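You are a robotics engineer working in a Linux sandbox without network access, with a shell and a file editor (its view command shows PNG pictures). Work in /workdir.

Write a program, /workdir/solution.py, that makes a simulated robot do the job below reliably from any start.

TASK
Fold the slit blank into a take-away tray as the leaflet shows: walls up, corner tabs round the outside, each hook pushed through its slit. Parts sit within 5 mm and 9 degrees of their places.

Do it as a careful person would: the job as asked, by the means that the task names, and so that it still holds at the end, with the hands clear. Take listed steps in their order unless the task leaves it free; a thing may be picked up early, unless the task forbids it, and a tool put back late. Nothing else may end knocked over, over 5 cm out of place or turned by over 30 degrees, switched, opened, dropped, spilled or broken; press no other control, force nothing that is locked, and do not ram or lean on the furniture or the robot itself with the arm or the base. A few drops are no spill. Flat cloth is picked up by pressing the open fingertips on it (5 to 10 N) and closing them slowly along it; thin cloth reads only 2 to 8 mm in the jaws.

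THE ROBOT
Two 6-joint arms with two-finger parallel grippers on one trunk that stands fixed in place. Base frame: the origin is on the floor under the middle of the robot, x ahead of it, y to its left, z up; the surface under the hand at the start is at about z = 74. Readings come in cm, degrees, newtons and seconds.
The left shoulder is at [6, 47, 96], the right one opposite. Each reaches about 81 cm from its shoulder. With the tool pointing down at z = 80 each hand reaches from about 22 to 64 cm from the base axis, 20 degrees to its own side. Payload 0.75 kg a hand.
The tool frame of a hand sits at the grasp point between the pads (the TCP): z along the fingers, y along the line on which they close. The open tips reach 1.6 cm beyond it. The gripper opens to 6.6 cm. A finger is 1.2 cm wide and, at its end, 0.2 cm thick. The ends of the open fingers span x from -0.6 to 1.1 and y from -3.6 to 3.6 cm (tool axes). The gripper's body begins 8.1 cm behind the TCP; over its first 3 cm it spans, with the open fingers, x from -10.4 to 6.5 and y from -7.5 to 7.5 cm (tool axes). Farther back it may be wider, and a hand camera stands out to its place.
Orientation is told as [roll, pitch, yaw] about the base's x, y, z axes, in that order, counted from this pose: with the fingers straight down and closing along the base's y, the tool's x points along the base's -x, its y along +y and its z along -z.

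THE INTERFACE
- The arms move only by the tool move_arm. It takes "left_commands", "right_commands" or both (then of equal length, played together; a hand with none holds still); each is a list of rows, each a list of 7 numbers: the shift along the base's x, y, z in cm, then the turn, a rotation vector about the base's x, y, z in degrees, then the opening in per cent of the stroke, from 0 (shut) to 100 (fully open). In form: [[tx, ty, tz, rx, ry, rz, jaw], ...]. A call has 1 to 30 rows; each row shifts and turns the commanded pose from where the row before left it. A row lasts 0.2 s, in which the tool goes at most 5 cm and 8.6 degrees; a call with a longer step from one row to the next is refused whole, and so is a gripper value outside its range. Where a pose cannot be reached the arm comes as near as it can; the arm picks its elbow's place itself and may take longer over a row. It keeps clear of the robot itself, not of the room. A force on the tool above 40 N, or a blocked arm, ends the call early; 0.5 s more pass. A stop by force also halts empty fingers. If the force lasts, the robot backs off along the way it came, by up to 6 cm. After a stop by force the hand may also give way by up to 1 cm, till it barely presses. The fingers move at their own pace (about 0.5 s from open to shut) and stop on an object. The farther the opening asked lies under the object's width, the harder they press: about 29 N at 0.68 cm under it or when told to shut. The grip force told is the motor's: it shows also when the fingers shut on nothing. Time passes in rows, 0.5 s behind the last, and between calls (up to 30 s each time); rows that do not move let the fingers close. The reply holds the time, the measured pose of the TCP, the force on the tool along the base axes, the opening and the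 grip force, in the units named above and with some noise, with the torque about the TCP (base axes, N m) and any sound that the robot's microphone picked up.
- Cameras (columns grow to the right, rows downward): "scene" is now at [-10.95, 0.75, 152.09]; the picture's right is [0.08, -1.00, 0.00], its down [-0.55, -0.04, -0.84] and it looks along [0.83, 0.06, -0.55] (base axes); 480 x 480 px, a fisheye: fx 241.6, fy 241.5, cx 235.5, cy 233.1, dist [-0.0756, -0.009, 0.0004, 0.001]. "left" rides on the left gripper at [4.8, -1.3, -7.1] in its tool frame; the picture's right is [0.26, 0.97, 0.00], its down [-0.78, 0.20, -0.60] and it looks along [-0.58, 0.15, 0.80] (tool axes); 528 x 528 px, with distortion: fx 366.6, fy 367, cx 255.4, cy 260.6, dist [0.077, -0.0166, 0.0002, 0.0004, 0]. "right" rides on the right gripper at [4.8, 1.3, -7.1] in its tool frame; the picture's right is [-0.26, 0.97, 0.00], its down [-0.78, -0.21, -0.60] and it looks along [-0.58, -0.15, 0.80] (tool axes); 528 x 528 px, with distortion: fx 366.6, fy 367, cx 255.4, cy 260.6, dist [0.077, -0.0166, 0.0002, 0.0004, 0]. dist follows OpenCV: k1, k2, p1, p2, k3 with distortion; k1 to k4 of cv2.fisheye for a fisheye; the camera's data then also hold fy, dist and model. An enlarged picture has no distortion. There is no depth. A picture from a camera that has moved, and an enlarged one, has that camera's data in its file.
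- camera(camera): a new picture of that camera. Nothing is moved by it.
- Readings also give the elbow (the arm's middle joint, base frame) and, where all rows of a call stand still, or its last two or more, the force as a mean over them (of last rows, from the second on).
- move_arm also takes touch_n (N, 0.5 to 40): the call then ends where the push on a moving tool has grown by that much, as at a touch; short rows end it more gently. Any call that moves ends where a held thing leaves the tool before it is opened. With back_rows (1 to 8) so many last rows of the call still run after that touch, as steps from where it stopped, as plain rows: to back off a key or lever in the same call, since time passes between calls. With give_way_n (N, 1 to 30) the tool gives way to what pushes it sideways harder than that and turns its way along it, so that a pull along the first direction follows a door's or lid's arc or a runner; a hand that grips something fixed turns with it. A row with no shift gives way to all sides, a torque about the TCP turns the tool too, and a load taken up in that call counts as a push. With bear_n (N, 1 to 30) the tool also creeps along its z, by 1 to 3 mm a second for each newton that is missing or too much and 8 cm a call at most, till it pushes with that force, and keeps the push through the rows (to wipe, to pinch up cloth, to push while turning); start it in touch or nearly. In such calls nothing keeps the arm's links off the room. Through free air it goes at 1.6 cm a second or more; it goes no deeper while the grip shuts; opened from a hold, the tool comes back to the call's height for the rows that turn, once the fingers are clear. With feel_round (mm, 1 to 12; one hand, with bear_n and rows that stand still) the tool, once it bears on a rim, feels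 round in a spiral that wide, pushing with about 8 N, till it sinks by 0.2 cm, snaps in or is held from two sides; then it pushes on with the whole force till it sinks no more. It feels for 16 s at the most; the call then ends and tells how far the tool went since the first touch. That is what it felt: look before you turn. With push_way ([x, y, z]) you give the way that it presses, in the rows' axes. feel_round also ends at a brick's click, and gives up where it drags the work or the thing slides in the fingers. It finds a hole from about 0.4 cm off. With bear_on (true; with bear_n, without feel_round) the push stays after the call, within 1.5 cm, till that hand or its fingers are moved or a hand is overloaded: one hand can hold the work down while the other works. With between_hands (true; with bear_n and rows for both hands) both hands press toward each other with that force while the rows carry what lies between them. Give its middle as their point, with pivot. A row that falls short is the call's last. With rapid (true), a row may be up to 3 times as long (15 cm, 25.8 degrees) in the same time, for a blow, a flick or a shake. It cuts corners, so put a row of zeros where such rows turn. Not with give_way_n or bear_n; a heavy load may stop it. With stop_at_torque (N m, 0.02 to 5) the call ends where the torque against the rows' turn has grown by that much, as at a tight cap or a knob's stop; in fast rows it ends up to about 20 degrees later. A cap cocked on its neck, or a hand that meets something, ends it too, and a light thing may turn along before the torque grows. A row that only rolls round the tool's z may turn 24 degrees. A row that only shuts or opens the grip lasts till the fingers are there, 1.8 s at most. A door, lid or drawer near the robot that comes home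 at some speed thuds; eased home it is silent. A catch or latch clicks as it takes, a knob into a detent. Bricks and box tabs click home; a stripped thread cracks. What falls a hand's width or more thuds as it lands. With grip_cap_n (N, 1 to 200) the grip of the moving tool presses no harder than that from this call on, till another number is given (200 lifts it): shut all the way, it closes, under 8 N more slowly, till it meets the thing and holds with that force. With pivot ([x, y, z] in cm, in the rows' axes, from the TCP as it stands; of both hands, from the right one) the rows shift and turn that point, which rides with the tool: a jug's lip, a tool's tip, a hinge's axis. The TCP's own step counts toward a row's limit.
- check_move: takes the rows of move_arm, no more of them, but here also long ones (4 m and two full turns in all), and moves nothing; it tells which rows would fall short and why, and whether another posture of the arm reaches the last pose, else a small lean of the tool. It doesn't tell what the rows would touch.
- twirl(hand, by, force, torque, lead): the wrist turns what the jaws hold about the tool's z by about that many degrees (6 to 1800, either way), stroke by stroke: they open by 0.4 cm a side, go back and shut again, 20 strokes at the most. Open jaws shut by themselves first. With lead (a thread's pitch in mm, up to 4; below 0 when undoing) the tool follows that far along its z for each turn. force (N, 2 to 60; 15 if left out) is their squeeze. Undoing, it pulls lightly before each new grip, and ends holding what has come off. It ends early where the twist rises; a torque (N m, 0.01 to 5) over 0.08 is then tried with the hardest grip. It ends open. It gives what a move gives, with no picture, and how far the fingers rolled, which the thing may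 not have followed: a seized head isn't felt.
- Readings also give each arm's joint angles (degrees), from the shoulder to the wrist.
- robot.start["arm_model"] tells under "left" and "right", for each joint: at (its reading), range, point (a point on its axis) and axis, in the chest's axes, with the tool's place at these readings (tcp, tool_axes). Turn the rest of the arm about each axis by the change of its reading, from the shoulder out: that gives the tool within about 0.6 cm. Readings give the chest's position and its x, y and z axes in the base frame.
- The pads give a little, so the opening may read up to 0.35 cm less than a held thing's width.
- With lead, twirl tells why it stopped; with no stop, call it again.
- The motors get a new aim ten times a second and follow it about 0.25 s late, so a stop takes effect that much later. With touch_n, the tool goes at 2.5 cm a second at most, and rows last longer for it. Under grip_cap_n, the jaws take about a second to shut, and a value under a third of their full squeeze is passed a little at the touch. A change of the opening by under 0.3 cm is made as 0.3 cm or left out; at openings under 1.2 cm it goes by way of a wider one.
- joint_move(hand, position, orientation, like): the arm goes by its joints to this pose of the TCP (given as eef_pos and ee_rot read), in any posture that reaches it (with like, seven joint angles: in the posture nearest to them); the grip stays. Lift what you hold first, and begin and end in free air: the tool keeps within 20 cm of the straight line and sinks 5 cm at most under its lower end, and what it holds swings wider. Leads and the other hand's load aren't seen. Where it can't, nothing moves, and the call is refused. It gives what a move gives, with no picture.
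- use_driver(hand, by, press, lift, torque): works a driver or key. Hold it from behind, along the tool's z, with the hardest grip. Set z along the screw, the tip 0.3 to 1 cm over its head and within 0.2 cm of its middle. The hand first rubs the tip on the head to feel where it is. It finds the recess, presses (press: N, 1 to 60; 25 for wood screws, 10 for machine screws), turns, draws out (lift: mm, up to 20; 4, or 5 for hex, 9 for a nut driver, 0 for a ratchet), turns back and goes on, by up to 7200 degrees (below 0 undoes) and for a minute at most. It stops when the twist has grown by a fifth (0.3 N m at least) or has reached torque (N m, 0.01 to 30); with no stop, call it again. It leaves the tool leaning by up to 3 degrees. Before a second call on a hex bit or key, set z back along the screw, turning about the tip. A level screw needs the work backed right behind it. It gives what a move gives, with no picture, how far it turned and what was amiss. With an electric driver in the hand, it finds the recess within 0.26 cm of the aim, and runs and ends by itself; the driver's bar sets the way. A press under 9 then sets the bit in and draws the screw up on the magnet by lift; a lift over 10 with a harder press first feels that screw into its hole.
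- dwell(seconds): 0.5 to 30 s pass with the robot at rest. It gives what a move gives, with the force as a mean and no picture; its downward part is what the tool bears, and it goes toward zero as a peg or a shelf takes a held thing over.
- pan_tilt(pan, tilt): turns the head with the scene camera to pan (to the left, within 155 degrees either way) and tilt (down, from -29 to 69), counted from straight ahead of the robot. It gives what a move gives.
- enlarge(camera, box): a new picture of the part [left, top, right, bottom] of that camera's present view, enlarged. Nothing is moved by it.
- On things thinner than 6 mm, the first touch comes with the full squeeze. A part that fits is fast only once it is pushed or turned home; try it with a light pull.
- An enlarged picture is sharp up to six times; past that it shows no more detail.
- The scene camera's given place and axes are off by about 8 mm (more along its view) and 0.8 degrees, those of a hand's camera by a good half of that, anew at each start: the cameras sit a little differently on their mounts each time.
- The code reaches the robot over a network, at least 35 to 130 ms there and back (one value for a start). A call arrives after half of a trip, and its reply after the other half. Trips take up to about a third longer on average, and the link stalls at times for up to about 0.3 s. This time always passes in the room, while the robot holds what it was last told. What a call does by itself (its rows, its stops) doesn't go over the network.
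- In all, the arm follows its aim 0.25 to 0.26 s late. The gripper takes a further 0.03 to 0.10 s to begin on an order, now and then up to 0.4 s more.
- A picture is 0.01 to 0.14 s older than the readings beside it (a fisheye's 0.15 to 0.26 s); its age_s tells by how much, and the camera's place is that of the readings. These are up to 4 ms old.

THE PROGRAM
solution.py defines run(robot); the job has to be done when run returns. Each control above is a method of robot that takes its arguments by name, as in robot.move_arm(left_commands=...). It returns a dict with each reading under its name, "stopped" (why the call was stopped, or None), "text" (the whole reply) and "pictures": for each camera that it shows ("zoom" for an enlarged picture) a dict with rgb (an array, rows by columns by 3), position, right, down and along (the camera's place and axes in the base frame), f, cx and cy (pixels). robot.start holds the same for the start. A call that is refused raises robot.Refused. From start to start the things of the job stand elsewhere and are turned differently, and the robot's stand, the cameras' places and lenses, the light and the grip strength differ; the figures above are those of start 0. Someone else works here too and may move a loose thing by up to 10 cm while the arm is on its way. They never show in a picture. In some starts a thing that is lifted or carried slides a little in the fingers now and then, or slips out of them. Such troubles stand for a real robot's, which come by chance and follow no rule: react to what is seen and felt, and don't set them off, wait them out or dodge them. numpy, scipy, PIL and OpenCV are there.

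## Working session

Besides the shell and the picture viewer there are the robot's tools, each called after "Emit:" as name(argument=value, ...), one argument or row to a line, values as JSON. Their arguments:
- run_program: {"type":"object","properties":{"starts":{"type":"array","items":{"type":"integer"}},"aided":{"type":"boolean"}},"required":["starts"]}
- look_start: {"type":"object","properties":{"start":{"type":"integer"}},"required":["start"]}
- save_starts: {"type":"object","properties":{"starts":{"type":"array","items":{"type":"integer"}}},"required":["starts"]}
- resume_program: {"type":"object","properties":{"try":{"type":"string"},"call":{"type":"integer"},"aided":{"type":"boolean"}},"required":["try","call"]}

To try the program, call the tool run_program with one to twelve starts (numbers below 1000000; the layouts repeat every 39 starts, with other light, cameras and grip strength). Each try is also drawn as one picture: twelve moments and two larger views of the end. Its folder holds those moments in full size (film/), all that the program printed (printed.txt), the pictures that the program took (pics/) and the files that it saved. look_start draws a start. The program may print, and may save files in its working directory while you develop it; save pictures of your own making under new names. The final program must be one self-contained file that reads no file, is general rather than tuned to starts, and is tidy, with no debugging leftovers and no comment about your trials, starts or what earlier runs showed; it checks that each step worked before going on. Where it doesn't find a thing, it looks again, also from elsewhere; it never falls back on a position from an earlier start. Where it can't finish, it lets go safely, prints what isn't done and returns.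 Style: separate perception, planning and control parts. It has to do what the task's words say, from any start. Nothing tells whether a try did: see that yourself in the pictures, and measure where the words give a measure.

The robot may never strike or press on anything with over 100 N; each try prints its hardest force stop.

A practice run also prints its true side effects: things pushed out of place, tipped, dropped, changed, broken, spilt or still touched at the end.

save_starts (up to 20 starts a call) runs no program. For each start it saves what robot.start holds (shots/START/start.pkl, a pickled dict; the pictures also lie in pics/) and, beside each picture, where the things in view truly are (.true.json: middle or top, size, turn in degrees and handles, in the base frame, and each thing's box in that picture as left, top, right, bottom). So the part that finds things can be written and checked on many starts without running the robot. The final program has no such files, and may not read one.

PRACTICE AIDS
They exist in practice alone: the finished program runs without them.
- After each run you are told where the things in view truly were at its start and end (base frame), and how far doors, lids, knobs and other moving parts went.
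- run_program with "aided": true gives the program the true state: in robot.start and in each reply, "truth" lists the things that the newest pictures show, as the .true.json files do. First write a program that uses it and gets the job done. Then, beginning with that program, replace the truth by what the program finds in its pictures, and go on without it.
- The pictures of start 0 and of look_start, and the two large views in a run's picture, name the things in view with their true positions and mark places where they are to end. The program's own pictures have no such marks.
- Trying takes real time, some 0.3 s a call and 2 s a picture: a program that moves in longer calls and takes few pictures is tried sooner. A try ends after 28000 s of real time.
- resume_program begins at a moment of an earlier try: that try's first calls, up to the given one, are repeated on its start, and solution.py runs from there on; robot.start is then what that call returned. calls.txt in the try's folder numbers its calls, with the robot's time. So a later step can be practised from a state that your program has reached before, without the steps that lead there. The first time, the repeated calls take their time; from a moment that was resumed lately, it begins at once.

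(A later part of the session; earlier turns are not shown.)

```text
truly, at the start (base frame, cm): slit tray blank middle [37.9, -16.9, 74.1], turned -122.0 degrees; slit tray blank front side wall middle [27.0, -10.2, 74.1], turned to 0.0 degrees (shut 90.0, open 0.0); slit tray blank front left corner tab middle [35.7, 4.2, 74.1], turned to 0.0 degrees (shut 90.0, open 0.0); slit tray blank front left hook middle [36.9, 6.1, 74.1], turned to 0.0 degrees (shut 90.0, open 0.0); slit tray blank left end wall middle [46.8, -2.4, 74.1], turned to 0.0 degrees (shut 90.0, open 0.0); slit tray blank back right hook middle [38.9, -39.8, 74.1], turned to 0.0 degrees (shut 90.0, open 0.0); slit tray blank back right corner tab middle [40.1, -38.0, 74.1], turned to 0.0 degrees (shut 90.0, open 0.0); slit tray blank right end wall middle [29.0, -31.3, 74.1], turned to 0.0 degrees (shut 90.0, open 0.0); slit tray blank back side wall middle [48.8, -23.6, 74.1], turned to 0.0 degrees (shut 90.0, open 0.0); slit tray blank back left corner tab middle [57.7, -9.3, 74.1], turned to 0.0 degrees (shut 90.0, open 0.0); slit tray blank back left hook middle [58.9, -7.4, 74.1], turned to 0.0 degrees (shut 90.0, open 0.0); tray leaflet middle [66.6, -21.6, 87.3], turned -124.0 degrees
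truly, at the end (base frame, cm): slit tray blank middle [46.5, -6.9, 74.1], turned -110.0 degrees; slit tray blank front right corner tab middle [32.4, -18.0, 76.1], turned to 89.9 degrees (shut 90.0, open 0.0); slit tray blank front right hook middle [34.1, -18.1, 76.1], turned to 93.0 degrees (shut 90.0, open 0.0); slit tray blank right end wall middle [41.3, -21.0, 76.0], turned to 89.4 degrees (shut 90.0, open 0.0); slit tray blank back right hook middle [48.6, -23.5, 76.1], turned to 92.5 degrees (shut 90.0, open 0.0); slit tray blank back right corner tab middle [50.0, -24.5, 76.1], turned to 89.4 degrees (shut 90.0, open 0.0); slit tray blank front left corner tab middle [43.0, 10.7, 76.1], turned to 90.0 degrees (shut 90.0, open 0.0); slit tray blank front left hook middle [44.4, 9.7, 76.1], turned to 92.4 degrees (shut 90.0, open 0.0); slit tray blank front side wall middle [36.3, -3.1, 76.0], turned to 90.9 degrees (shut 90.0, open 0.0); slit tray blank left end wall middle [51.7, 7.3, 76.0], turned to 89.4 degrees (shut 90.0, open 0.0); slit tray blank back side wall middle [56.7, -10.6, 76.0], turned to 90.5 degrees (shut 90.0, open 0.0); tray leaflet middle [66.6, -21.6, 87.3], turned -124.0 degrees; slit tray blank back left hook middle [58.8, 4.4, 76.1], turned to 93.7 degrees (shut 90.0, open 0.0)
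truly, parts that move: slit tray blank front side wall turns from 90 (shut) to 0 (open) degrees: 0 at the start, 0 to 90.9 on the way, 90.9 at the end; slit tray blank front left corner tab turns from 90 (shut) to 0 (open) degrees: 0 at the start, -0.1 to 90.1 on the way, 90 at the end; slit tray blank front left hook turns from 90 (shut) to 0 (open) degrees: 0 at the start, 0 to 172 on the way, 92.4 at the end; slit tray blank left end wall turns from 90 (shut) to 0 (open) degrees: 0 at the start, -1.4 to 171.1 on the way, 89.4 at the end; slit tray blank back right hook turns from 90 (shut) to 0 (open) degrees: 0 at the start, 0 to 172 on the way, 92.5 at the end; slit tray blank back right corner tab turns from 90 (shut) to 0 (open) degrees: 0 at the start, 0 to 90.2 on the way, 89.4 at the end; slit tray blank right end wall turns from 90 (shut) to 0 (open) degrees: 0 at the start, 0 to 172 on the way, 89.4 at the end; slit tray blank back side wall turns from 90 (shut) to 0 (open) degrees: 0 at the start, 0 to 90.9 on the way, 90.5 at the end
The tray is folded and all four hooks hold.
END calls 919 pics 106 3008s E+=89 E-=89 S+=90 S-=91 T++=89 T+-=90 T-+=90 T--=90 H++=92 H+-=93 H-+=94 H--=92

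start 54: the program ran to its end; ended at 1509 s after 1029 calls; force stops 0; side effects: none; picture: runs/064_start54/film.png
truly, at the start (base frame, cm): slit tray blank middle [31.5, 3.5, 74.1], turned -94.0 degrees; slit tray blank right end wall middle [30.4, -13.4, 74.1], turned to 0.0 degrees (shut 90.0, open 0.0); slit tray blank back right corner tab middle [43.3, -14.1, 74.1], turned to 0.0 degrees (shut 90.0, open 0.0); slit tray blank back right hook middle [43.2, -16.3, 74.1], turned to 0.0 degrees (shut 90.0, open 0.0); slit tray blank left end wall middle [32.5, 20.4, 74.1], turned to 0.0 degrees (shut 90.0, open 0.0); tray leaflet middle [59.5, -9.9, 87.3], turned -88.0 degrees; slit tray blank back left hook middle [45.5, 21.7, 74.1], turned to 0.0 degrees (shut 90.0, open 0.0); slit tray blank back left corner tab middle [45.4, 19.5, 74.1], turned to 0.0 degrees (shut 90.0, open 0.0); slit tray blank back side wall middle [44.2, 2.7, 74.1], turned to 0.0 degrees (shut 90.0, open 0.0)
truly, at the end (base frame, cm): slit tray blank middle [33.0, 1.1, 74.1], turned -91.0 degrees; slit tray blank left end wall middle [33.2, 16.1, 76.0], turned to 89.4 degrees (shut 90.0, open 0.0); slit tray blank front left corner tab middle [23.9, 16.5, 76.1], turned to 90.0 degrees (shut 90.0, open 0.0); slit tray blank front left hook middle [25.6, 16.0, 76.1], turned to 90.5 degrees (shut 90.0, open 0.0); slit tray blank right end wall middle [32.7, -14.0, 76.0], turned to 89.6 degrees (shut 90.0, open 0.0); slit tray blank back left hook middle [40.9, 15.7, 76.1], turned to 91.3 degrees (shut 90.0, open 0.0); slit tray blank back left corner tab middle [42.6, 16.2, 76.1], turned to 90.2 degrees (shut 90.0, open 0.0); slit tray blank front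 right corner tab middle [23.4, -14.1, 76.1], turned to 89.2 degrees (shut 90.0, open 0.0); slit tray blank front right hook middle [25.0, -13.6, 76.1], turned to 95.2 degrees (shut 90.0, open 0.0); slit tray blank back right hook middle [40.4, -13.9, 76.1], turned to 92.6 degrees (shut 90.0, open 0.0); slit tray blank back right corner tab middle [42.1, -14.4, 76.1], turned to 89.9 degrees (shut 90.0, open 0.0); slit tray blank front side wall middle [22.1, 1.3, 76.0], turned to 90.7 degrees (shut 90.0, open 0.0); slit tray blank back side wall middle [43.9, 0.9, 76.0], turned to 90.9 degrees (shut 90.0, open 0.0); tray leaflet middle [60.1, -10.1, 87.3], turned -89.0 degrees
truly, parts that move: slit tray blank right end wall turns from 90 (shut) to 0 (open) degrees: 0 at the start, 0 to 171.3 on the way, 89.6 at the end; slit tray blank back right corner tab turns from 90 (shut) to 0 (open) degrees: 0 at the start, 0 to 90.5 on the way, 89.9 at the end; slit tray blank back right hook turns from 90 (shut) to 0 (open) degrees: 0 at the start, 0 to 172 on the way, 92.6 at the end; slit tray blank left end wall turns from 90 (shut) to 0 (open) degrees: 0 at the start, -1.1 to 168.7 on the way, 89.4 at the end; slit tray blank back left hook turns from 90 (shut) to 0 (open) degrees: 0 at the start, 0 to 172 on the way, 91.3 at the end; slit tray blank back left corner tab turns from 90 (shut) to 0 (open) degrees: 0 at the start, 0 to 90.3 on the way, 90.2 at the end; slit tray blank back side wall turns from 90 (shut) to 0 (open) degrees: 0 at the start, 0 to 91 on the way, 90.9 at the end; slit tray blank front side wall turns from 90 (shut) to 0 (open) degrees: 0 at the start, 0 to 91 on the way, 90.7 at the end
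The tray is folded and all four hooks hold.
END calls 1029 pics 116 3267s E+=90 E-=89 S+=91 S-=91 T++=90 T+-=89 T-+=90 T--=90 H++=93 H+-=95 H-+=91 H--=90

start 56: the program ran to its end; ended at 1427 s after 1008 calls; force stops 0; side effects: none; picture: runs/064_start56/film.png
truly, at the start (base frame, cm): slit tray blank middle [35.0, -1.8, 74.1], turned -116.0 degrees; slit tray blank front left corner tab middle [30.9, 19.1, 74.1], turned to 0.0 degrees (shut 90.0, open 0.0); slit tray blank left end wall middle [42.5, 13.4, 74.1], turned to 0.0 degrees (shut 90.0, open 0.0); slit tray blank front left hook middle [31.9, 21.0, 74.1], turned to 0.0 degrees (shut 90.0, open 0.0); slit tray blank front side wall middle [23.5, 3.9, 74.1], turned to 0.0 degrees (shut 90.0, open 0.0); slit tray blank back right corner tab middle [39.0, -22.6, 74.1], turned to 0.0 degrees (shut 90.0, open 0.0); slit tray blank back right hook middle [38.0, -24.5, 74.1], turned to 0.0 degrees (shut 90.0, open 0.0); tray leaflet middle [58.6, -20.6, 87.3], turned -100.0 degrees; slit tray blank right end wall middle [27.4, -16.9, 74.1], turned to 0.0 degrees (shut 90.0, open 0.0); slit tray blank back side wall middle [46.4, -7.5, 74.1], turned to 0.0 degrees (shut 90.0, open 0.0); slit tray blank back left corner tab middle [54.0, 7.5, 74.1], turned to 0.0 degrees (shut 90.0, open 0.0); slit tray blank back left hook middle [55.0, 9.5, 74.1], turned to 0.0 degrees (shut 90.0, open 0.0)
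truly, at the end (base frame, cm): slit tray blank middle [33.2, 1.2, 74.1], turned -95.0 degrees; slit tray blank front left corner tab middle [25.1, 17.2, 76.1], turned to 89.8 degrees (shut 90.0, open 0.0); slit tray blank front left hook middle [26.7, 16.6, 76.1], turned to 92.1 degrees (shut 90.0, open 0.0); slit tray blank left end wall middle [34.4, 16.2, 76.0], turned to 89.4 degrees (shut 90.0, open 0.0); slit tray blank right end wall middle [31.9, -13.8, 76.0], turned to 89.4 degrees (shut 90.0, open 0.0); slit tray blank back right hook middle [39.6, -14.2, 76.1], turned to 92.4 degrees (shut 90.0, open 0.0); slit tray blank front right hook middle [24.3, -13.0, 76.1], turned to 90.7 degrees (shut 90.0, open 0.0); slit tray blank back right corner tab middle [41.2, -14.9, 76.1], turned to 89.7 degrees (shut 90.0, open 0.0); slit tray blank front right corner tab middle [22.6, -13.3, 76.1], turned to 88.6 degrees (shut 90.0, open 0.0); slit tray blank back left hook middle [42.1, 15.3, 76.1], turned to 92.5 degrees (shut 90.0, open 0.0); slit tray blank back left corner tab middle [43.8, 15.7, 76.1], turned to 90.1 degrees (shut 90.0, open 0.0); tray leaflet middle [58.6, -20.6, 87.3], turned -100.0 degrees; slit tray blank front side wall middle [22.3, 2.1, 76.0], turned to 90.7 degrees (shut 90.0, open 0.0); slit tray blank back side wall middle [44.0, 0.3, 76.0], turned to 90.9 degrees (shut 90.0, open 0.0)
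truly, parts that move: slit tray blank front left corner tab turns from 90 (shut) to 0 (open) degrees: 0 at the start, 0 to 90.2 on the way, 89.8 at the end; slit tray blank left end wall turns from 90 (shut) to 0 (open) degrees: 0 at the start, -0.2 to 167.1 on the way, 89.4 at the end; slit tray blank front left hook turns from 90 (shut) to 0 (open) degrees: 0 at the start, 0 to 172 on the way, 92.1 at the end; slit tray blank front side wall turns from 90 (shut) to 0 (open) degrees: 0 at the start, 0 to 90.9 on the way, 90.7 at the end; slit tray blank back right corner tab turns from 90 (shut) to 0 (open) degrees: 0 at the start, 0 to 90.2 on the way, 89.7 at the end; slit tray blank back right hook turns from 90 (shut) to 0 (open) degrees: 0 at the start, 0 to 172 on the way, 92.4 at the end; slit tray blank right end wall turns from 90 (shut) to 0 (open) degrees: 0 at the start, 0 to 165.9 on the way, 89.4 at the end; slit tray blank back side wall turns from 90 (shut) to 0 (open) degrees: 0 at the start, 0 to 90.9 on the way, 90.9 at the end
The tray is folded and all four hooks hold.
END calls 1008 pics 119 3075s E+=89 E-=89 S+=91 S-=91 T++=90 T+-=89 T-+=90 T--=90 H++=92 H+-=91 H-+=92 H--=92

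start 63: the program ran to its end; ended at 1920 s after 1181 calls; force stops 0; side effects: none; picture: runs/064_start63/film.png
truly, at the start (base frame, cm): slit tray blank middle [45.3, 0.8, 74.1], turned -90.0 degrees; slit tray blank front right hook middle [32.6, -18.2, 74.1], turned to 0.0 degrees (shut 90.0, open 0.0); slit tray blank front right corner tab middle [32.5, -16.0, 74.1], turned to 0.0 degrees (shut 90.0, open 0.0); slit tray blank right end wall middle [45.4, -16.1, 74.1], turned to 0.0 degrees (shut 90.0, open 0.0); slit tray blank front left hook middle [32.3, 19.8, 74.1], turned to 0.0 degrees (shut 90.0, open 0.0); slit tray blank front left corner tab middle [32.3, 17.6, 74.1], turned to 0.0 degrees (shut 90.0, open 0.0); slit tray blank left end wall middle [45.2, 17.8, 74.1], turned to 0.0 degrees (shut 90.0, open 0.0); slit tray blank front side wall middle [32.6, 0.8, 74.1], turned to 0.0 degrees (shut 90.0, open 0.0); slit tray blank back right hook middle [58.4, -18.1, 74.1], turned to 0.0 degrees (shut 90.0, open 0.0); slit tray blank back right corner tab middle [58.4, -15.9, 74.1], turned to 0.0 degrees (shut 90.0, open 0.0); slit tray blank back left hook middle [58.1, 19.9, 74.1], turned to 0.0 degrees (shut 90.0, open 0.0); slit tray blank back left corner tab middle [58.2, 17.7, 74.1], turned to 0.0 degrees (shut 90.0, open 0.0); slit tray blank back side wall middle [58.1, 0.9, 74.1], turned to 0.0 degrees (shut 90.0, open 0.0)
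truly, at the end (base frame, cm): slit tray blank middle [47.8, 3.5, 74.1], turned -106.0 degrees; slit tray blank front left corner tab middle [43.0, 20.8, 76.1], turned to 89.2 degrees (shut 90.0, open 0.0); slit tray blank front left hook middle [44.5, 19.9, 76.1], turned to 91.5 degrees (shut 90.0, open 0.0); slit tray blank front right corner tab middle [34.6, -8.7, 76.1], turned to 89.4 degrees (shut 90.0, open 0.0); slit tray blank front right hook middle [36.3, -8.7, 76.1], turned to 90.6 degrees (shut 90.0, open 0.0); slit tray blank right end wall middle [43.7, -11.0, 76.0], turned to 89.3 degrees (shut 90.0, open 0.0); slit tray blank back right hook middle [51.3, -16.7, 76.1], turned to 0.0 degrees (shut 90.0, open 0.0); slit tray blank left end wall middle [51.9, 18.0, 76.0], turned to 89.4 degrees (shut 90.0, open 0.0); slit tray blank front side wall middle [37.3, 6.5, 76.0], turned to 90.2 degrees (shut 90.0, open 0.0); slit tray blank back right corner tab middle [52.9, -15.2, 76.1], turned to 32.8 degrees (shut 90.0, open 0.0); slit tray blank back left hook middle [59.3, 15.6, 76.1], turned to 92.7 degrees (shut 90.0, open 0.0); slit tray blank back left corner tab middle [61.0, 15.6, 76.1], turned to 89.7 degrees (shut 90.0, open 0.0)
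truly, parts that move: slit tray blank front right hook turns from 90 (shut) to 0 (open) degrees: 0 at the start, 0 to 172 on the way, 90.6 at the end; slit tray blank front right corner tab turns from 90 (shut) to 0 (open) degrees: 0 at the start, 0 to 90.2 on the way, 89.4 at the end; slit tray blank right end wall turns from 90 (shut) to 0 (open) degrees: 0 at the start, -2.3 to 165.6 on the way, 89.3 at the end; slit tray blank front left hook turns from 90 (shut) to 0 (open) degrees: 0 at the start, 0 to 172 on the way, 91.5 at the end; slit tray blank front left corner tab turns from 90 (shut) to 0 (open) degrees: 0 at the start, 0 to 90.1 on the way, 89.2 at the end; slit tray blank left end wall turns from 90 (shut) to 0 (open) degrees: 0 at the start, 0 to 172 on the way, 89.4 at the end; slit tray blank front side wall turns from 90 (shut) to 0 (open) degrees: 0 at the start, 0 to 90.9 on the way, 90.2 at the end; slit tray blank back right hook turns from 90 (shut) to 0 (open) degrees: 0 at the start, 0 to 0 on the way, 0 at the end
Not done: the back right hook is not in its slit
END calls 1181 pics 128 3788s E+=89 E-=89 S+=91 S-=90 T++=33 T+-=89 T-+=90 T--=89 H++=0 H+-=91 H-+=93 H--=92

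start 67: the program ran to its end; ended at 1534 s after 997 calls; force stops 0; side effects: none; picture: runs/064_start67/film.png
truly, at the start (base frame, cm): slit tray blank middle [36.2, -20.8, 74.1], turned -110.0 degrees; slit tray blank front left corner tab middle [29.9, -0.5, 74.1], turned to 0.0 degrees (shut 90.0, open 0.0); slit tray blank front left hook middle [30.7, 1.5, 74.1], turned to 0.0 degrees (shut 90.0, open 0.0); slit tray blank left end wall middle [42.1, -4.9, 74.1], turned to 0.0 degrees (shut 90.0, open 0.0); slit tray blank front side wall middle [24.2, -16.4, 74.1], turned to 0.0 degrees (shut 90.0, open 0.0); slit tray blank right end wall middle [30.4, -36.7, 74.1], turned to 0.0 degrees (shut 90.0, open 0.0); slit tray blank back right corner tab middle [42.5, -41.0, 74.1], turned to 0.0 degrees (shut 90.0, open 0.0); slit tray blank back right hook middle [41.8, -43.1, 74.1], turned to 0.0 degrees (shut 90.0, open 0.0); slit tray blank back left corner tab middle [54.2, -9.4, 74.1], turned to 0.0 degrees (shut 90.0, open 0.0); slit tray blank back left hook middle [54.9, -7.4, 74.1], turned to 0.0 degrees (shut 90.0, open 0.0); slit tray blank back side wall middle [48.2, -25.2, 74.1], turned to 0.0 degrees (shut 90.0, open 0.0); tray leaflet middle [65.2, -36.5, 87.3], turned -137.0 degrees
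truly, at the end (base frame, cm): slit tray blank middle [41.9, -8.3, 74.1], turned -72.0 degrees; slit tray blank front right corner tab middle [37.8, -25.8, 76.1], turned to 89.5 degrees (shut 90.0, open 0.0); slit tray blank front right hook middle [39.2, -24.8, 76.1], turned to 92.6 degrees (shut 90.0, open 0.0); slit tray blank right end wall middle [46.6, -22.6, 76.0], turned to 89.5 degrees (shut 90.0, open 0.0); slit tray blank front side wall middle [31.6, -11.7, 76.0], turned to 90.3 degrees (shut 90.0, open 0.0); slit tray blank back right hook middle [53.9, -19.9, 76.1], turned to 92.6 degrees (shut 90.0, open 0.0); slit tray blank back right corner tab middle [55.6, -19.9, 76.1], turned to 90.2 degrees (shut 90.0, open 0.0); slit tray blank left end wall middle [37.2, 6.0, 76.0], turned to 89.4 degrees (shut 90.0, open 0.0); slit tray blank back left corner tab middle [46.0, 9.2, 76.1], turned to 89.8 degrees (shut 90.0, open 0.0); slit tray blank back left hook middle [44.6, 8.2, 76.1], turned to 90.2 degrees (shut 90.0, open 0.0); slit tray blank front left hook middle [30.0, 3.4, 76.1], turned to 90.6 degrees (shut 90.0, open 0.0); slit tray blank front left corner tab middle [28.2, 3.3, 76.1], turned to 89.4 degrees (shut 90.0, open 0.0); tray leaflet middle [65.2, -36.5, 87.3], turned -137.0 degrees; slit tray blank back side wall middle [52.2, -4.9, 76.0], turned to 90.9 degrees (shut 90.0, open 0.0)
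truly, parts that move: slit tray blank front left corner tab turns from 90 (shut) to 0 (open) degrees: 0 at the start, 0 to 90.1 on the way, 89.4 at the end; slit tray blank front left hook turns from 90 (shut) to 0 (open) degrees: 0 at the start, 0 to 172 on the way, 90.6 at the end; slit tray blank left end wall turns from 90 (shut) to 0 (open) degrees: 0 at the start, 0 to 172 on the way, 89.4 at the end; slit tray blank front side wall turns from 90 (shut) to 0 (open) degrees: 0 at the start, 0 to 90.9 on the way, 90.3 at the end; slit tray blank right end wall turns from 90 (shut) to 0 (open) degrees: 0 at the start, 0 to 165.2 on the way, 89.5 at the end; slit tray blank back right corner tab turns from 90 (shut) to 0 (open) degrees: 0 at the start, 0 to 90.3 on the way, 90.2 at the end; slit tray blank back right hook turns from 90 (shut) to 0 (open) degrees: 0 at the start, 0 to 172 on the way, 92.6 at the end; slit tray blank back left corner tab turns from 90 (shut) to 0 (open) degrees: 0 at the start, 0 to 90.2 on the way, 89.8 at the end
The tray is folded and all four hooks hold.
END calls 997 pics 114 3222s E+=90 E-=89 S+=91 S-=90 T++=90 T+-=90 T-+=90 T--=89 H++=93 H+-=93 H-+=90 H--=91

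start 43: the program ran to its end; ended at 1666 s after 1081 calls; force stops 0; side effects: none; picture: runs/064_start43/film.png
truly, at the start (base frame, cm): slit tray blank middle [30.4, 0.1, 74.1], turned -70.0 degrees; slit tray blank back left corner tab middle [36.7, 20.3, 74.1], turned to 0.0 degrees (shut 90.0, open 0.0); slit tray blank left end wall middle [24.5, 16.0, 74.1], turned to 0.0 degrees (shut 90.0, open 0.0); slit tray blank back left hook middle [35.9, 22.4, 74.1], turned to 0.0 degrees (shut 90.0, open 0.0); slit tray blank back side wall middle [42.4, 4.5, 74.1], turned to 0.0 degrees (shut 90.0, open 0.0); slit tray blank right end wall middle [36.2, -15.8, 74.1], turned to 0.0 degrees (shut 90.0, open 0.0); slit tray blank front right corner tab middle [24.1, -20.2, 74.1], turned to 0.0 degrees (shut 90.0, open 0.0); slit tray blank front side wall middle [18.4, -4.3, 74.1], turned to 0.0 degrees (shut 90.0, open 0.0); slit tray blank back right corner tab middle [48.3, -11.2, 74.1], turned to 0.0 degrees (shut 90.0, open 0.0); slit tray blank back right hook middle [49.1, -13.3, 74.1], turned to 0.0 degrees (shut 90.0, open 0.0); tray leaflet middle [69.4, 0.9, 87.3], turned -91.0 degrees
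truly, at the end (base frame, cm): slit tray blank middle [36.9, -2.1, 74.1], turned -96.0 degrees; slit tray blank right end wall middle [35.2, -17.1, 76.0], turned to 89.4 degrees (shut 90.0, open 0.0); slit tray blank front right corner tab middle [25.9, -16.3, 76.1], turned to 89.8 degrees (shut 90.0, open 0.0); slit tray blank front right hook middle [27.5, -16.0, 76.1], turned to 95.2 degrees (shut 90.0, open 0.0); slit tray blank front left corner tab middle [29.3, 14.2, 76.1], turned to 89.2 degrees (shut 90.0, open 0.0); slit tray blank front left hook middle [30.9, 13.5, 76.1], turned to 93.7 degrees (shut 90.0, open 0.0); slit tray blank back right hook middle [42.8, -17.7, 76.1], turned to 90.2 degrees (shut 90.0, open 0.0); slit tray blank back right corner tab middle [44.5, -18.4, 76.1], turned to 89.7 degrees (shut 90.0, open 0.0); slit tray blank left end wall middle [38.6, 12.9, 76.0], turned to 89.4 degrees (shut 90.0, open 0.0); slit tray blank back left hook middle [46.2, 11.7, 76.1], turned to 93.7 degrees (shut 90.0, open 0.0); slit tray blank back left corner tab middle [47.9, 12.1, 76.1], turned to 90.1 degrees (shut 90.0, open 0.0); slit tray blank front side wall middle [26.1, -0.9, 76.0], turned to 90.7 degrees (shut 90.0, open 0.0); slit tray blank back side wall middle [47.7, -3.3, 76.0], turned to 90.9 degrees (shut 90.0, open 0.0)
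truly, parts that move: slit tray blank back left corner tab turns from 90 (shut) to 0 (open) degrees: 0 at the start, 0 to 90.2 on the way, 90.1 at the end; slit tray blank left end wall turns from 90 (shut) to 0 (open) degrees: 0 at the start, 0 to 172 on the way, 89.4 at the end; slit tray blank back left hook turns from 90 (shut) to 0 (open) degrees: 0 at the start, 0 to 172 on the way, 93.7 at the end; slit tray blank back side wall turns from 90 (shut) to 0 (open) degrees: 0 at the start, 0 to 90.9 on the way, 90.9 at the end; slit tray blank right end wall turns from 90 (shut) to 0 (open) degrees: 0 at the start, -0.6 to 168.8 on the way, 89.4 at the end; slit tray blank front right corner tab turns from 90 (shut) to 0 (open) degrees: 0 at the start, 0 to 90.3 on the way, 89.8 at the end; slit tray blank front side wall turns from 90 (shut) to 0 (open) degrees: 0 at the start, 0 to 90.9 on the way, 90.7 at the end; slit tray blank back right corner tab turns from 90 (shut) to 0 (open) degrees: 0 at the start, 0 to 90.4 on the way, 89.7 at the end
The tray is folded and all four hooks hold.
END calls 1081 pics 127 3677s E+=89 E-=89 S+=91 S-=91 T++=90 T+-=90 T-+=90 T--=89 H++=90 H+-=95 H-+=94 H--=94

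start 45: the program ran to its end; ended at 1377 s after 911 calls; force stops 0; side effects: none; picture: runs/064_start45/film.png
truly, at the start (base frame, cm): slit tray blank middle [34.8, 9.0, 74.1], turned -94.0 degrees; slit tray blank left end wall middle [36.1, 25.9, 74.1], turned to 0.0 degrees (shut 90.0, open 0.0); slit tray blank back left corner tab middle [48.9, 24.8, 74.1], turned to 0.0 degrees (shut 90.0, open 0.0); slit tray blank back left hook middle [49.1, 27.0, 74.1], turned to 0.0 degrees (shut 90.0, open 0.0); slit tray blank front side wall middle [22.0, 10.0, 74.1], turned to 0.0 degrees (shut 90.0, open 0.0); slit tray blank right end wall middle [33.5, -7.9, 74.1], turned to 0.0 degrees (shut 90.0, open 0.0); slit tray blank back side wall middle [47.5, 8.1, 74.1], turned to 0.0 degrees (shut 90.0, open 0.0); slit tray blank front right corner tab middle [20.6, -6.8, 74.1], turned to 0.0 degrees (shut 90.0, open 0.0); slit tray blank front right hook middle [20.5, -8.9, 74.1], turned to 0.0 degrees (shut 90.0, open 0.0); slit tray blank back right corner tab middle [46.4, -8.7, 74.1], turned to 0.0 degrees (shut 90.0, open 0.0); slit tray blank back right hook middle [46.2, -10.9, 74.1], turned to 0.0 degrees (shut 90.0, open 0.0)
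truly, at the end (base frame, cm): slit tray blank middle [35.3, -0.3, 74.1], turned -85.0 degrees; slit tray blank front right corner tab middle [27.2, -16.3, 76.1], turned to 89.3 degrees (shut 90.0, open 0.0); slit tray blank front right hook middle [28.8, -15.7, 76.1], turned to 92.2 degrees (shut 90.0, open 0.0); slit tray blank left end wall middle [34.1, 14.7, 76.0], turned to 89.6 degrees (shut 90.0, open 0.0); slit tray blank right end wall middle [36.5, -15.3, 76.0], turned to 89.4 degrees (shut 90.0, open 0.0); slit tray blank front left hook middle [26.5, 13.9, 76.1], turned to 90.7 degrees (shut 90.0, open 0.0); slit tray blank front left corner tab middle [24.7, 14.2, 76.1], turned to 89.5 degrees (shut 90.0, open 0.0); slit tray blank back left hook middle [41.8, 15.1, 76.1], turned to 90.0 degrees (shut 90.0, open 0.0); slit tray blank back left corner tab middle [43.4, 15.7, 76.1], turned to 90.1 degrees (shut 90.0, open 0.0); slit tray blank back right hook middle [44.2, -14.4, 76.1], turned to 92.6 degrees (shut 90.0, open 0.0); slit tray blank back right corner tab middle [45.9, -14.8, 76.1], turned to 90.1 degrees (shut 90.0, open 0.0); slit tray blank front side wall middle [24.5, -1.2, 76.0], turned to 90.3 degrees (shut 90.0, open 0.0); slit tray blank back side wall middle [46.1, 0.6, 76.0], turned to 90.9 degrees (shut 90.0, open 0.0)
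truly, parts that move: slit tray blank left end wall turns from 90 (shut) to 0 (open) degrees: 0 at the start, 0 to 172 on the way, 89.6 at the end; slit tray blank back left corner tab turns from 90 (shut) to 0 (open) degrees: 0 at the start, 0 to 90.4 on the way, 90.1 at the end; slit tray blank back left hook turns from 90 (shut) to 0 (open) degrees: 0 at the start, 0 to 172 on the way, 90 at the end; slit tray blank front side wall turns from 90 (shut) to 0 (open) degrees: 0 at the start, 0 to 90.9 on the way, 90.3 at the end; slit tray blank right end wall turns from 90 (shut) to 0 (open) degrees: 0 at the start, 0 to 166.1 on the way, 89.4 at the end; slit tray blank back side wall turns from 90 (shut) to 0 (open) degrees: 0 at the start, 0 to 90.9 on the way, 90.9 at the end; slit tray blank front right corner tab turns from 90 (shut) to 0 (open) degrees: 0 at the start, 0 to 90.1 on the way, 89.3 at the end; slit tray blank front right hook turns from 90 (shut) to 0 (open) degrees: 0 at the start, 0 to 172 on the way, 92.2 at the end
The tray is folded and all four hooks hold.
END calls 911 pics 104 3022s E+=89 E-=90 S+=91 S-=90 T++=90 T+-=89 T-+=90 T--=90 H++=93 H+-=92 H-+=90 H--=91

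start 47: the program ran to its end; ended at 529 s after 396 calls; force stops 0; side effects: none; picture: runs/064_start47/film.png
truly, at the start (base frame, cm): slit tray blank middle [42.9, 13.2, 74.1], turned -101.0 degrees; slit tray blank left end wall middle [46.1, 29.9, 74.1], turned to 0.0 degrees (shut 90.0, open 0.0); slit tray blank front left corner tab middle [33.4, 32.2, 74.1], turned to 0.0 degrees (shut 90.0, open 0.0); slit tray blank back left hook middle [59.2, 29.5, 74.1], turned to 0.0 degrees (shut 90.0, open 0.0); slit tray blank back left corner tab middle [58.8, 27.3, 74.1], turned to 0.0 degrees (shut 90.0, open 0.0); slit tray blank right end wall middle [39.7, -3.4, 74.1], turned to 0.0 degrees (shut 90.0, open 0.0); slit tray blank front right corner tab middle [27.0, -0.8, 74.1], turned to 0.0 degrees (shut 90.0, open 0.0); slit tray blank front side wall middle [30.4, 15.7, 74.1], turned to 0.0 degrees (shut 90.0, open 0.0); slit tray blank back side wall middle [55.5, 10.8, 74.1], turned to 0.0 degrees (shut 90.0, open 0.0); slit tray blank back right corner tab middle [52.4, -5.7, 74.1], turned to 0.0 degrees (shut 90.0, open 0.0); slit tray blank back right hook middle [52.0, -7.9, 74.1], turned to 0.0 degrees (shut 90.0, open 0.0); tray leaflet middle [73.5, 4.9, 87.3], turned -95.0 degrees
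truly, at the end (base frame, cm): slit tray blank middle [45.4, 12.6, 74.1], turned -101.0 degrees; slit tray blank right end wall middle [42.0, -4.0, 74.4], turned to 9.7 degrees (shut 90.0, open 0.0); slit tray blank back right corner tab middle [54.7, -6.4, 74.4], turned to 12.0 degrees (shut 90.0, open 0.0); slit tray blank back right hook middle [54.2, -8.5, 74.9], turned to 1.3 degrees (shut 90.0, open 0.0); slit tray blank front left hook middle [36.5, 33.8, 74.2], turned to 1.4 degrees (shut 90.0, open 0.0); slit tray blank front left corner tab middle [36.0, 31.6, 74.1], turned to 1.0 degrees (shut 90.0, open 0.0); slit tray blank back side wall middle [57.9, 10.0, 74.1], turned to 0.1 degrees (shut 90.0, open 0.0); slit tray blank front right corner tab middle [29.4, -1.3, 74.4], turned to 12.0 degrees (shut 90.0, open 0.0); slit tray blank front right hook middle [29.0, -3.4, 74.9], turned to 1.3 degrees (shut 90.0, open 0.0); slit tray blank front side wall middle [32.8, 15.1, 74.1], turned to 0.1 degrees (shut 90.0, open 0.0); slit tray blank left end wall middle [48.7, 29.2, 74.1], turned to 0.2 degrees (shut 90.0, open 0.0); tray leaflet middle [73.5, 4.9, 87.3], turned -95.0 degrees; slit tray blank back left corner tab middle [61.4, 26.5, 74.1], turned to 1.1 degrees (shut 90.0, open 0.0); slit tray blank back left hook middle [61.8, 28.6, 74.2], turned to 1.4 degrees (shut 90.0, open 0.0)
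truly, parts that move: slit tray blank left end wall turns from 90 (shut) to 0 (open) degrees: 0 at the start, -2.3 to 4 on the way, 0.2 at the end; slit tray blank front left corner tab turns from 90 (shut) to 0 (open) degrees: 0 at the start, -0.2 to 1.1 on the way, 1 at the end; slit tray blank back left hook turns from 90 (shut) to 0 (open) degrees: 0 at the start, 0 to 1.4 on the way, 1.4 at the end; slit tray blank back left corner tab turns from 90 (shut) to 0 (open) degrees: 0 at the start, -0.3 to 1.1 on the way, 1.1 at the end; slit tray blank right end wall turns from 90 (shut) to 0 (open) degrees: 0 at the start, 0 to 22.5 on the way, 9.7 at the end; slit tray blank front right corner tab turns from 90 (shut) to 0 (open) degrees: 0 at the start, 0 to 28.1 on the way, 12 at the end; slit tray blank front side wall turns from 90 (shut) to 0 (open) degrees: 0 at the start, 0 to 0.2 on the way, 0.1 at the end; slit tray blank back side wall turns from 90 (shut) to 0 (open) degrees: 0 at the start, 0 to 0.2 on the way, 0.1 at the end
Not done: the right end wall is not upright; the left end wall is not upright; the back side wall is not upright; the front side wall is not upright; the back right hook 
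END calls 396 pics 50 963s E+=10 E-=0 S+=0 S-=0 T++=12 T+-=12 T-+=1 T--=1 H++=1 H+-=1 H-+=1 H--=1

start 48: the program ran to its end; ended at 1355 s after 919 calls; force stops 0; side effects: none; picture: runs/064_start48/film.png
truly, at the start (base frame, cm): slit tray blank middle [35.9, 8.7, 74.1], turned -111.0 degrees; slit tray blank right end wall middle [29.9, -7.2, 74.1], turned to 0.0 degrees (shut 90.0, open 0.0); slit tray blank back right corner tab middle [42.0, -11.7, 74.1], turned to 0.0 degrees (shut 90.0, open 0.0); slit tray blank back right hook middle [41.2, -13.7, 74.1], turned to 0.0 degrees (shut 90.0, open 0.0); slit tray blank left end wall middle [42.0, 24.5, 74.1], turned to 0.0 degrees (shut 90.0, open 0.0); slit tray blank back side wall middle [47.9, 4.1, 74.1], turned to 0.0 degrees (shut 90.0, open 0.0); slit tray blank back left hook middle [54.8, 21.8, 74.1], turned to 0.0 degrees (shut 90.0, open 0.0); slit tray blank back left corner tab middle [54.0, 19.8, 74.1], turned to 0.0 degrees (shut 90.0, open 0.0); slit tray blank front side wall middle [24.0, 13.2, 74.1], turned to 0.0 degrees (shut 90.0, open 0.0); tray leaflet middle [67.2, 18.8, 87.3], turned -97.0 degrees
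truly, at the end (base frame, cm): slit tray blank middle [35.1, 0.0, 74.1], turned -84.0 degrees; slit tray blank front right corner tab middle [27.3, -16.2, 76.1], turned to 90.0 degrees (shut 90.0, open 0.0); slit tray blank front right hook middle [28.9, -15.5, 76.1], turned to 94.2 degrees (shut 90.0, open 0.0); slit tray blank left end wall middle [33.5, 15.0, 76.0], turned to 89.7 degrees (shut 90.0, open 0.0); slit tray blank right end wall middle [36.6, -15.0, 76.0], turned to 89.4 degrees (shut 90.0, open 0.0); slit tray blank front left hook middle [25.9, 14.0, 76.1], turned to 95.0 degrees (shut 90.0, open 0.0); slit tray blank front left corner tab middle [24.2, 14.3, 76.1], turned to 89.3 degrees (shut 90.0, open 0.0); slit tray blank back left hook middle [41.2, 15.5, 76.1], turned to 92.8 degrees (shut 90.0, open 0.0); slit tray blank back left corner tab middle [42.8, 16.2, 76.1], turned to 90.1 degrees (shut 90.0, open 0.0); slit tray blank back right hook middle [44.2, -14.0, 76.1], turned to 90.2 degrees (shut 90.0, open 0.0); slit tray blank back right corner tab middle [45.9, -14.3, 76.1], turned to 90.2 degrees (shut 90.0, open 0.0); slit tray blank front side wall middle [24.2, -1.1, 76.0], turned to 90.7 degrees (shut 90.0, open 0.0); slit tray blank back side wall middle [45.9, 1.1, 76.0], turned to 90.9 degrees (shut 90.0, open 0.0); tray leaflet middle [67.2, 18.8, 87.3], turned -97.0 degrees
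truly, parts that move: slit tray blank right end wall turns from 90 (shut) to 0 (open) degrees: 0 at the start, 0 to 172 on the way, 89.4 at the end; slit tray blank back right corner tab turns from 90 (shut) to 0 (open) degrees: 0 at the start, 0 to 90.3 on the way, 90.2 at the end; slit tray blank back right hook turns from 90 (shut) to 0 (open) degrees: 0 at the start, 0 to 172 on the way, 90.2 at the end; slit tray blank left end wall turns from 90 (shut) to 0 (open) degrees: 0 at the start, 0 to 172 on the way, 89.7 at the end; slit tray blank back side wall turns from 90 (shut) to 0 (open) degrees: 0 at the start, 0 to 90.9 on the way, 90.9 at the end; slit tray blank back left hook turns from 90 (shut) to 0 (open) degrees: 0 at the start, -0.6 to 172 on the way, 92.8 at the end; slit tray blank back left corner tab turns from 90 (shut) to 0 (open) degrees: 0 at the start, 0 to 90.6 on the way, 90.1 at the end; slit tray blank front side wall turns from 90 (shut) to 0 (open) degrees: 0 at the start, 0 to 90.9 on the way, 90.7 at the end
The tray is folded and all four hooks hold.
END calls 919 pics 105 3001s E+=89 E-=90 S+=91 S-=91 T++=90 T+-=90 T-+=90 T--=89 H++=90 H+-=94 H-+=93 H--=95
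```

```bash
cd /workdir && ls && cat p.sh && ls -d */064* 2>/dev/null | head -20; wc -l src/*.py
```

```text
build.sh
dev.py
e1.py
ed.py
exp_common.py
harness.py
layouts.pkl
layouts.png
lib.py
m0.png
mont.py
old
opt.py
p.sh
pics
refit.py
runs
shots
solution.py
src
start0
t1.py
t2.py
t3.py
t4.py
top.py
v.sh
#!/bin/bash
d=runs/$1; [ -d $d ] || d=$(ls -d runs/${1:-}* | tail -1); echo $d; sed -E -e 's/\[ +/[/g; s/ +\]/]/g; s/([^ ]) +/\1 /g' $d/log.txt | cut -c1-${2:-170}
runs/064_start39
runs/064_start40
runs/064_start43
runs/064_start44
runs/064_start45
runs/064_start46
runs/064_start47
runs/064_start48
runs/064_start54
runs/064_start56
runs/064_start63
runs/064_start67
  219 src/a_geom.py
   77 src/b_blank.py
  107 src/c_cam.py
  374 src/d_fit.py
  151 src/e_room.py
  467 src/f_plan.py
  302 src/g_ctrl.py
  346 src/h_skills.py
 2043 total
```

```bash
cd /workdir && ./p.sh 064_start40 160 | grep -E '^(==|Trying|   REACH|   CUT|While)|BAD' | head -50; ./p.sh 064_start40 200 | tail -40
```

```text
== [6] slide 2 [41. 20. -126.]
== [42] crease the right end wall m1.3 left Pinch0.00^58/0.3 Pin0.00 (135s)
== [92] slide 2 [36.28 10.64 -106.22] [35. -2. -90.]
== [128] crease the left end wall m0.9 right Clamp(E+,-5,90,0)^58/0 Pin0.00 (385s)
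Trying again: the right hand has not got the right end wall by its faces
== [145] crease the left end wall m0.6 right Clamp(E+,-5,-90,0)^52/0 Pin0.00 (416s)
== [184] stand up the right end wall m-0.1 left Clamp(E-,0,90,0) Overfold0.00 (563s)
== [217] slide 2 [34. 0. -90.] [34. 0. -90.]
    self.slide(plan.place if plan else self.planner.resting_place(angles, place))
    ~~~~~~~~~~^^^^^^^^^^^^^^^^^^^^^^^^^^^^^^^^^^^^^^^^^^^^^^^^^^^^^^^^^^^^^^^^^^^
  File "solution.py", line 1965, in slide
    self.clear_hands()
    ~~~~~~~~~~~~~~~~^^
  File "solution.py", line 1944, in clear_hands
    action(hand)
    ~~~~~~^^^^^^
  File "solution.py", line 1731, in let_go
    self.rig.lead(hand, [arm.joints] * 2, free=False, loose=True)
    ~~~~~~~~~~~~~^^^^^^^^^^^^^^^^^^^^^^^^^^^^^^^^^^^^^^^^^^^^^^^^
  File "solution.py", line 1554, in lead
    self.send({hand: arm.aims_for(path, self.load_for(hand, force, point), free)}, {hand: jaws}, **options)
    ~~~~~~~~~^^^^^^^^^^^^^^^^^^^^^^^^^^^^^^^^^^^^^^^^^^^^^^^^^^^^^^^^^^^^^^^^^^^^^^^^^^^^^^^^^^^^^^^^^^^^^^
  File "solution.py", line 1522, in send
    aims, jaws = self.split(aims, jaws)
                 ~~~~~~~~~~^^^^^^^^^^^^
  File "solution.py", line 1513, in split
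    for row in self.rows(hand, aims[hand], jaws[hand])] for hand in aims])
               ~~~~~~~~~^^^^^^^^^^^^^^^^^^^^^^^^^^^^^^
  File "solution.py", line 1507, in rows
    return [[*map(float, difference(b, a)), float(np.clip(100 * jaw / STROKE, 0, 100))]
                         ~~~~~~~~~~^^^^^^
  File "solution.py", line 65, in difference
    return np.r_[A[:3, 3] - B[:3, 3], to_rotvec(A[:3, :3] @ B[:3, :3].T)]
                                      ~~~~~~~~~^^^^^^^^^^^^^^^^^^^^^^^^^
  File "solution.py", line 36, in to_rotvec
    return Rotation.from_matrix(R).as_rotvec(degrees=True)
           ~~~~~~~~~~~~~~~~~~~~^^^
  File "scipy/spatial/transform/_rotation.pyx", line 1159, in scipy.spatial.transform._rotation.Rotation.from_matrix
    u, s, vh = gufunc(a, signature=signature)
               ~~~~~~^^^^^^^^^^^^^^^^^^^^^^^^
    raise LinAlgError("SVD did not converge")
numpy.linalg.LinAlgError: SVD did not converge

END crashed
{'dwell': 73, 'cameral': 9, 'camerar': 9, 'move_arm': 592, 'pan_tilt': 1, 'cameras': 8, 'enlarges': 10} cpu 15
END calls 239 pics 25 720s E+=98 E-=52 S+=0 S-=1 T++=30 T+-=30 T-+=30 T--=30 H++=-0 H+-=-0 H-+=-0 H--=0
```

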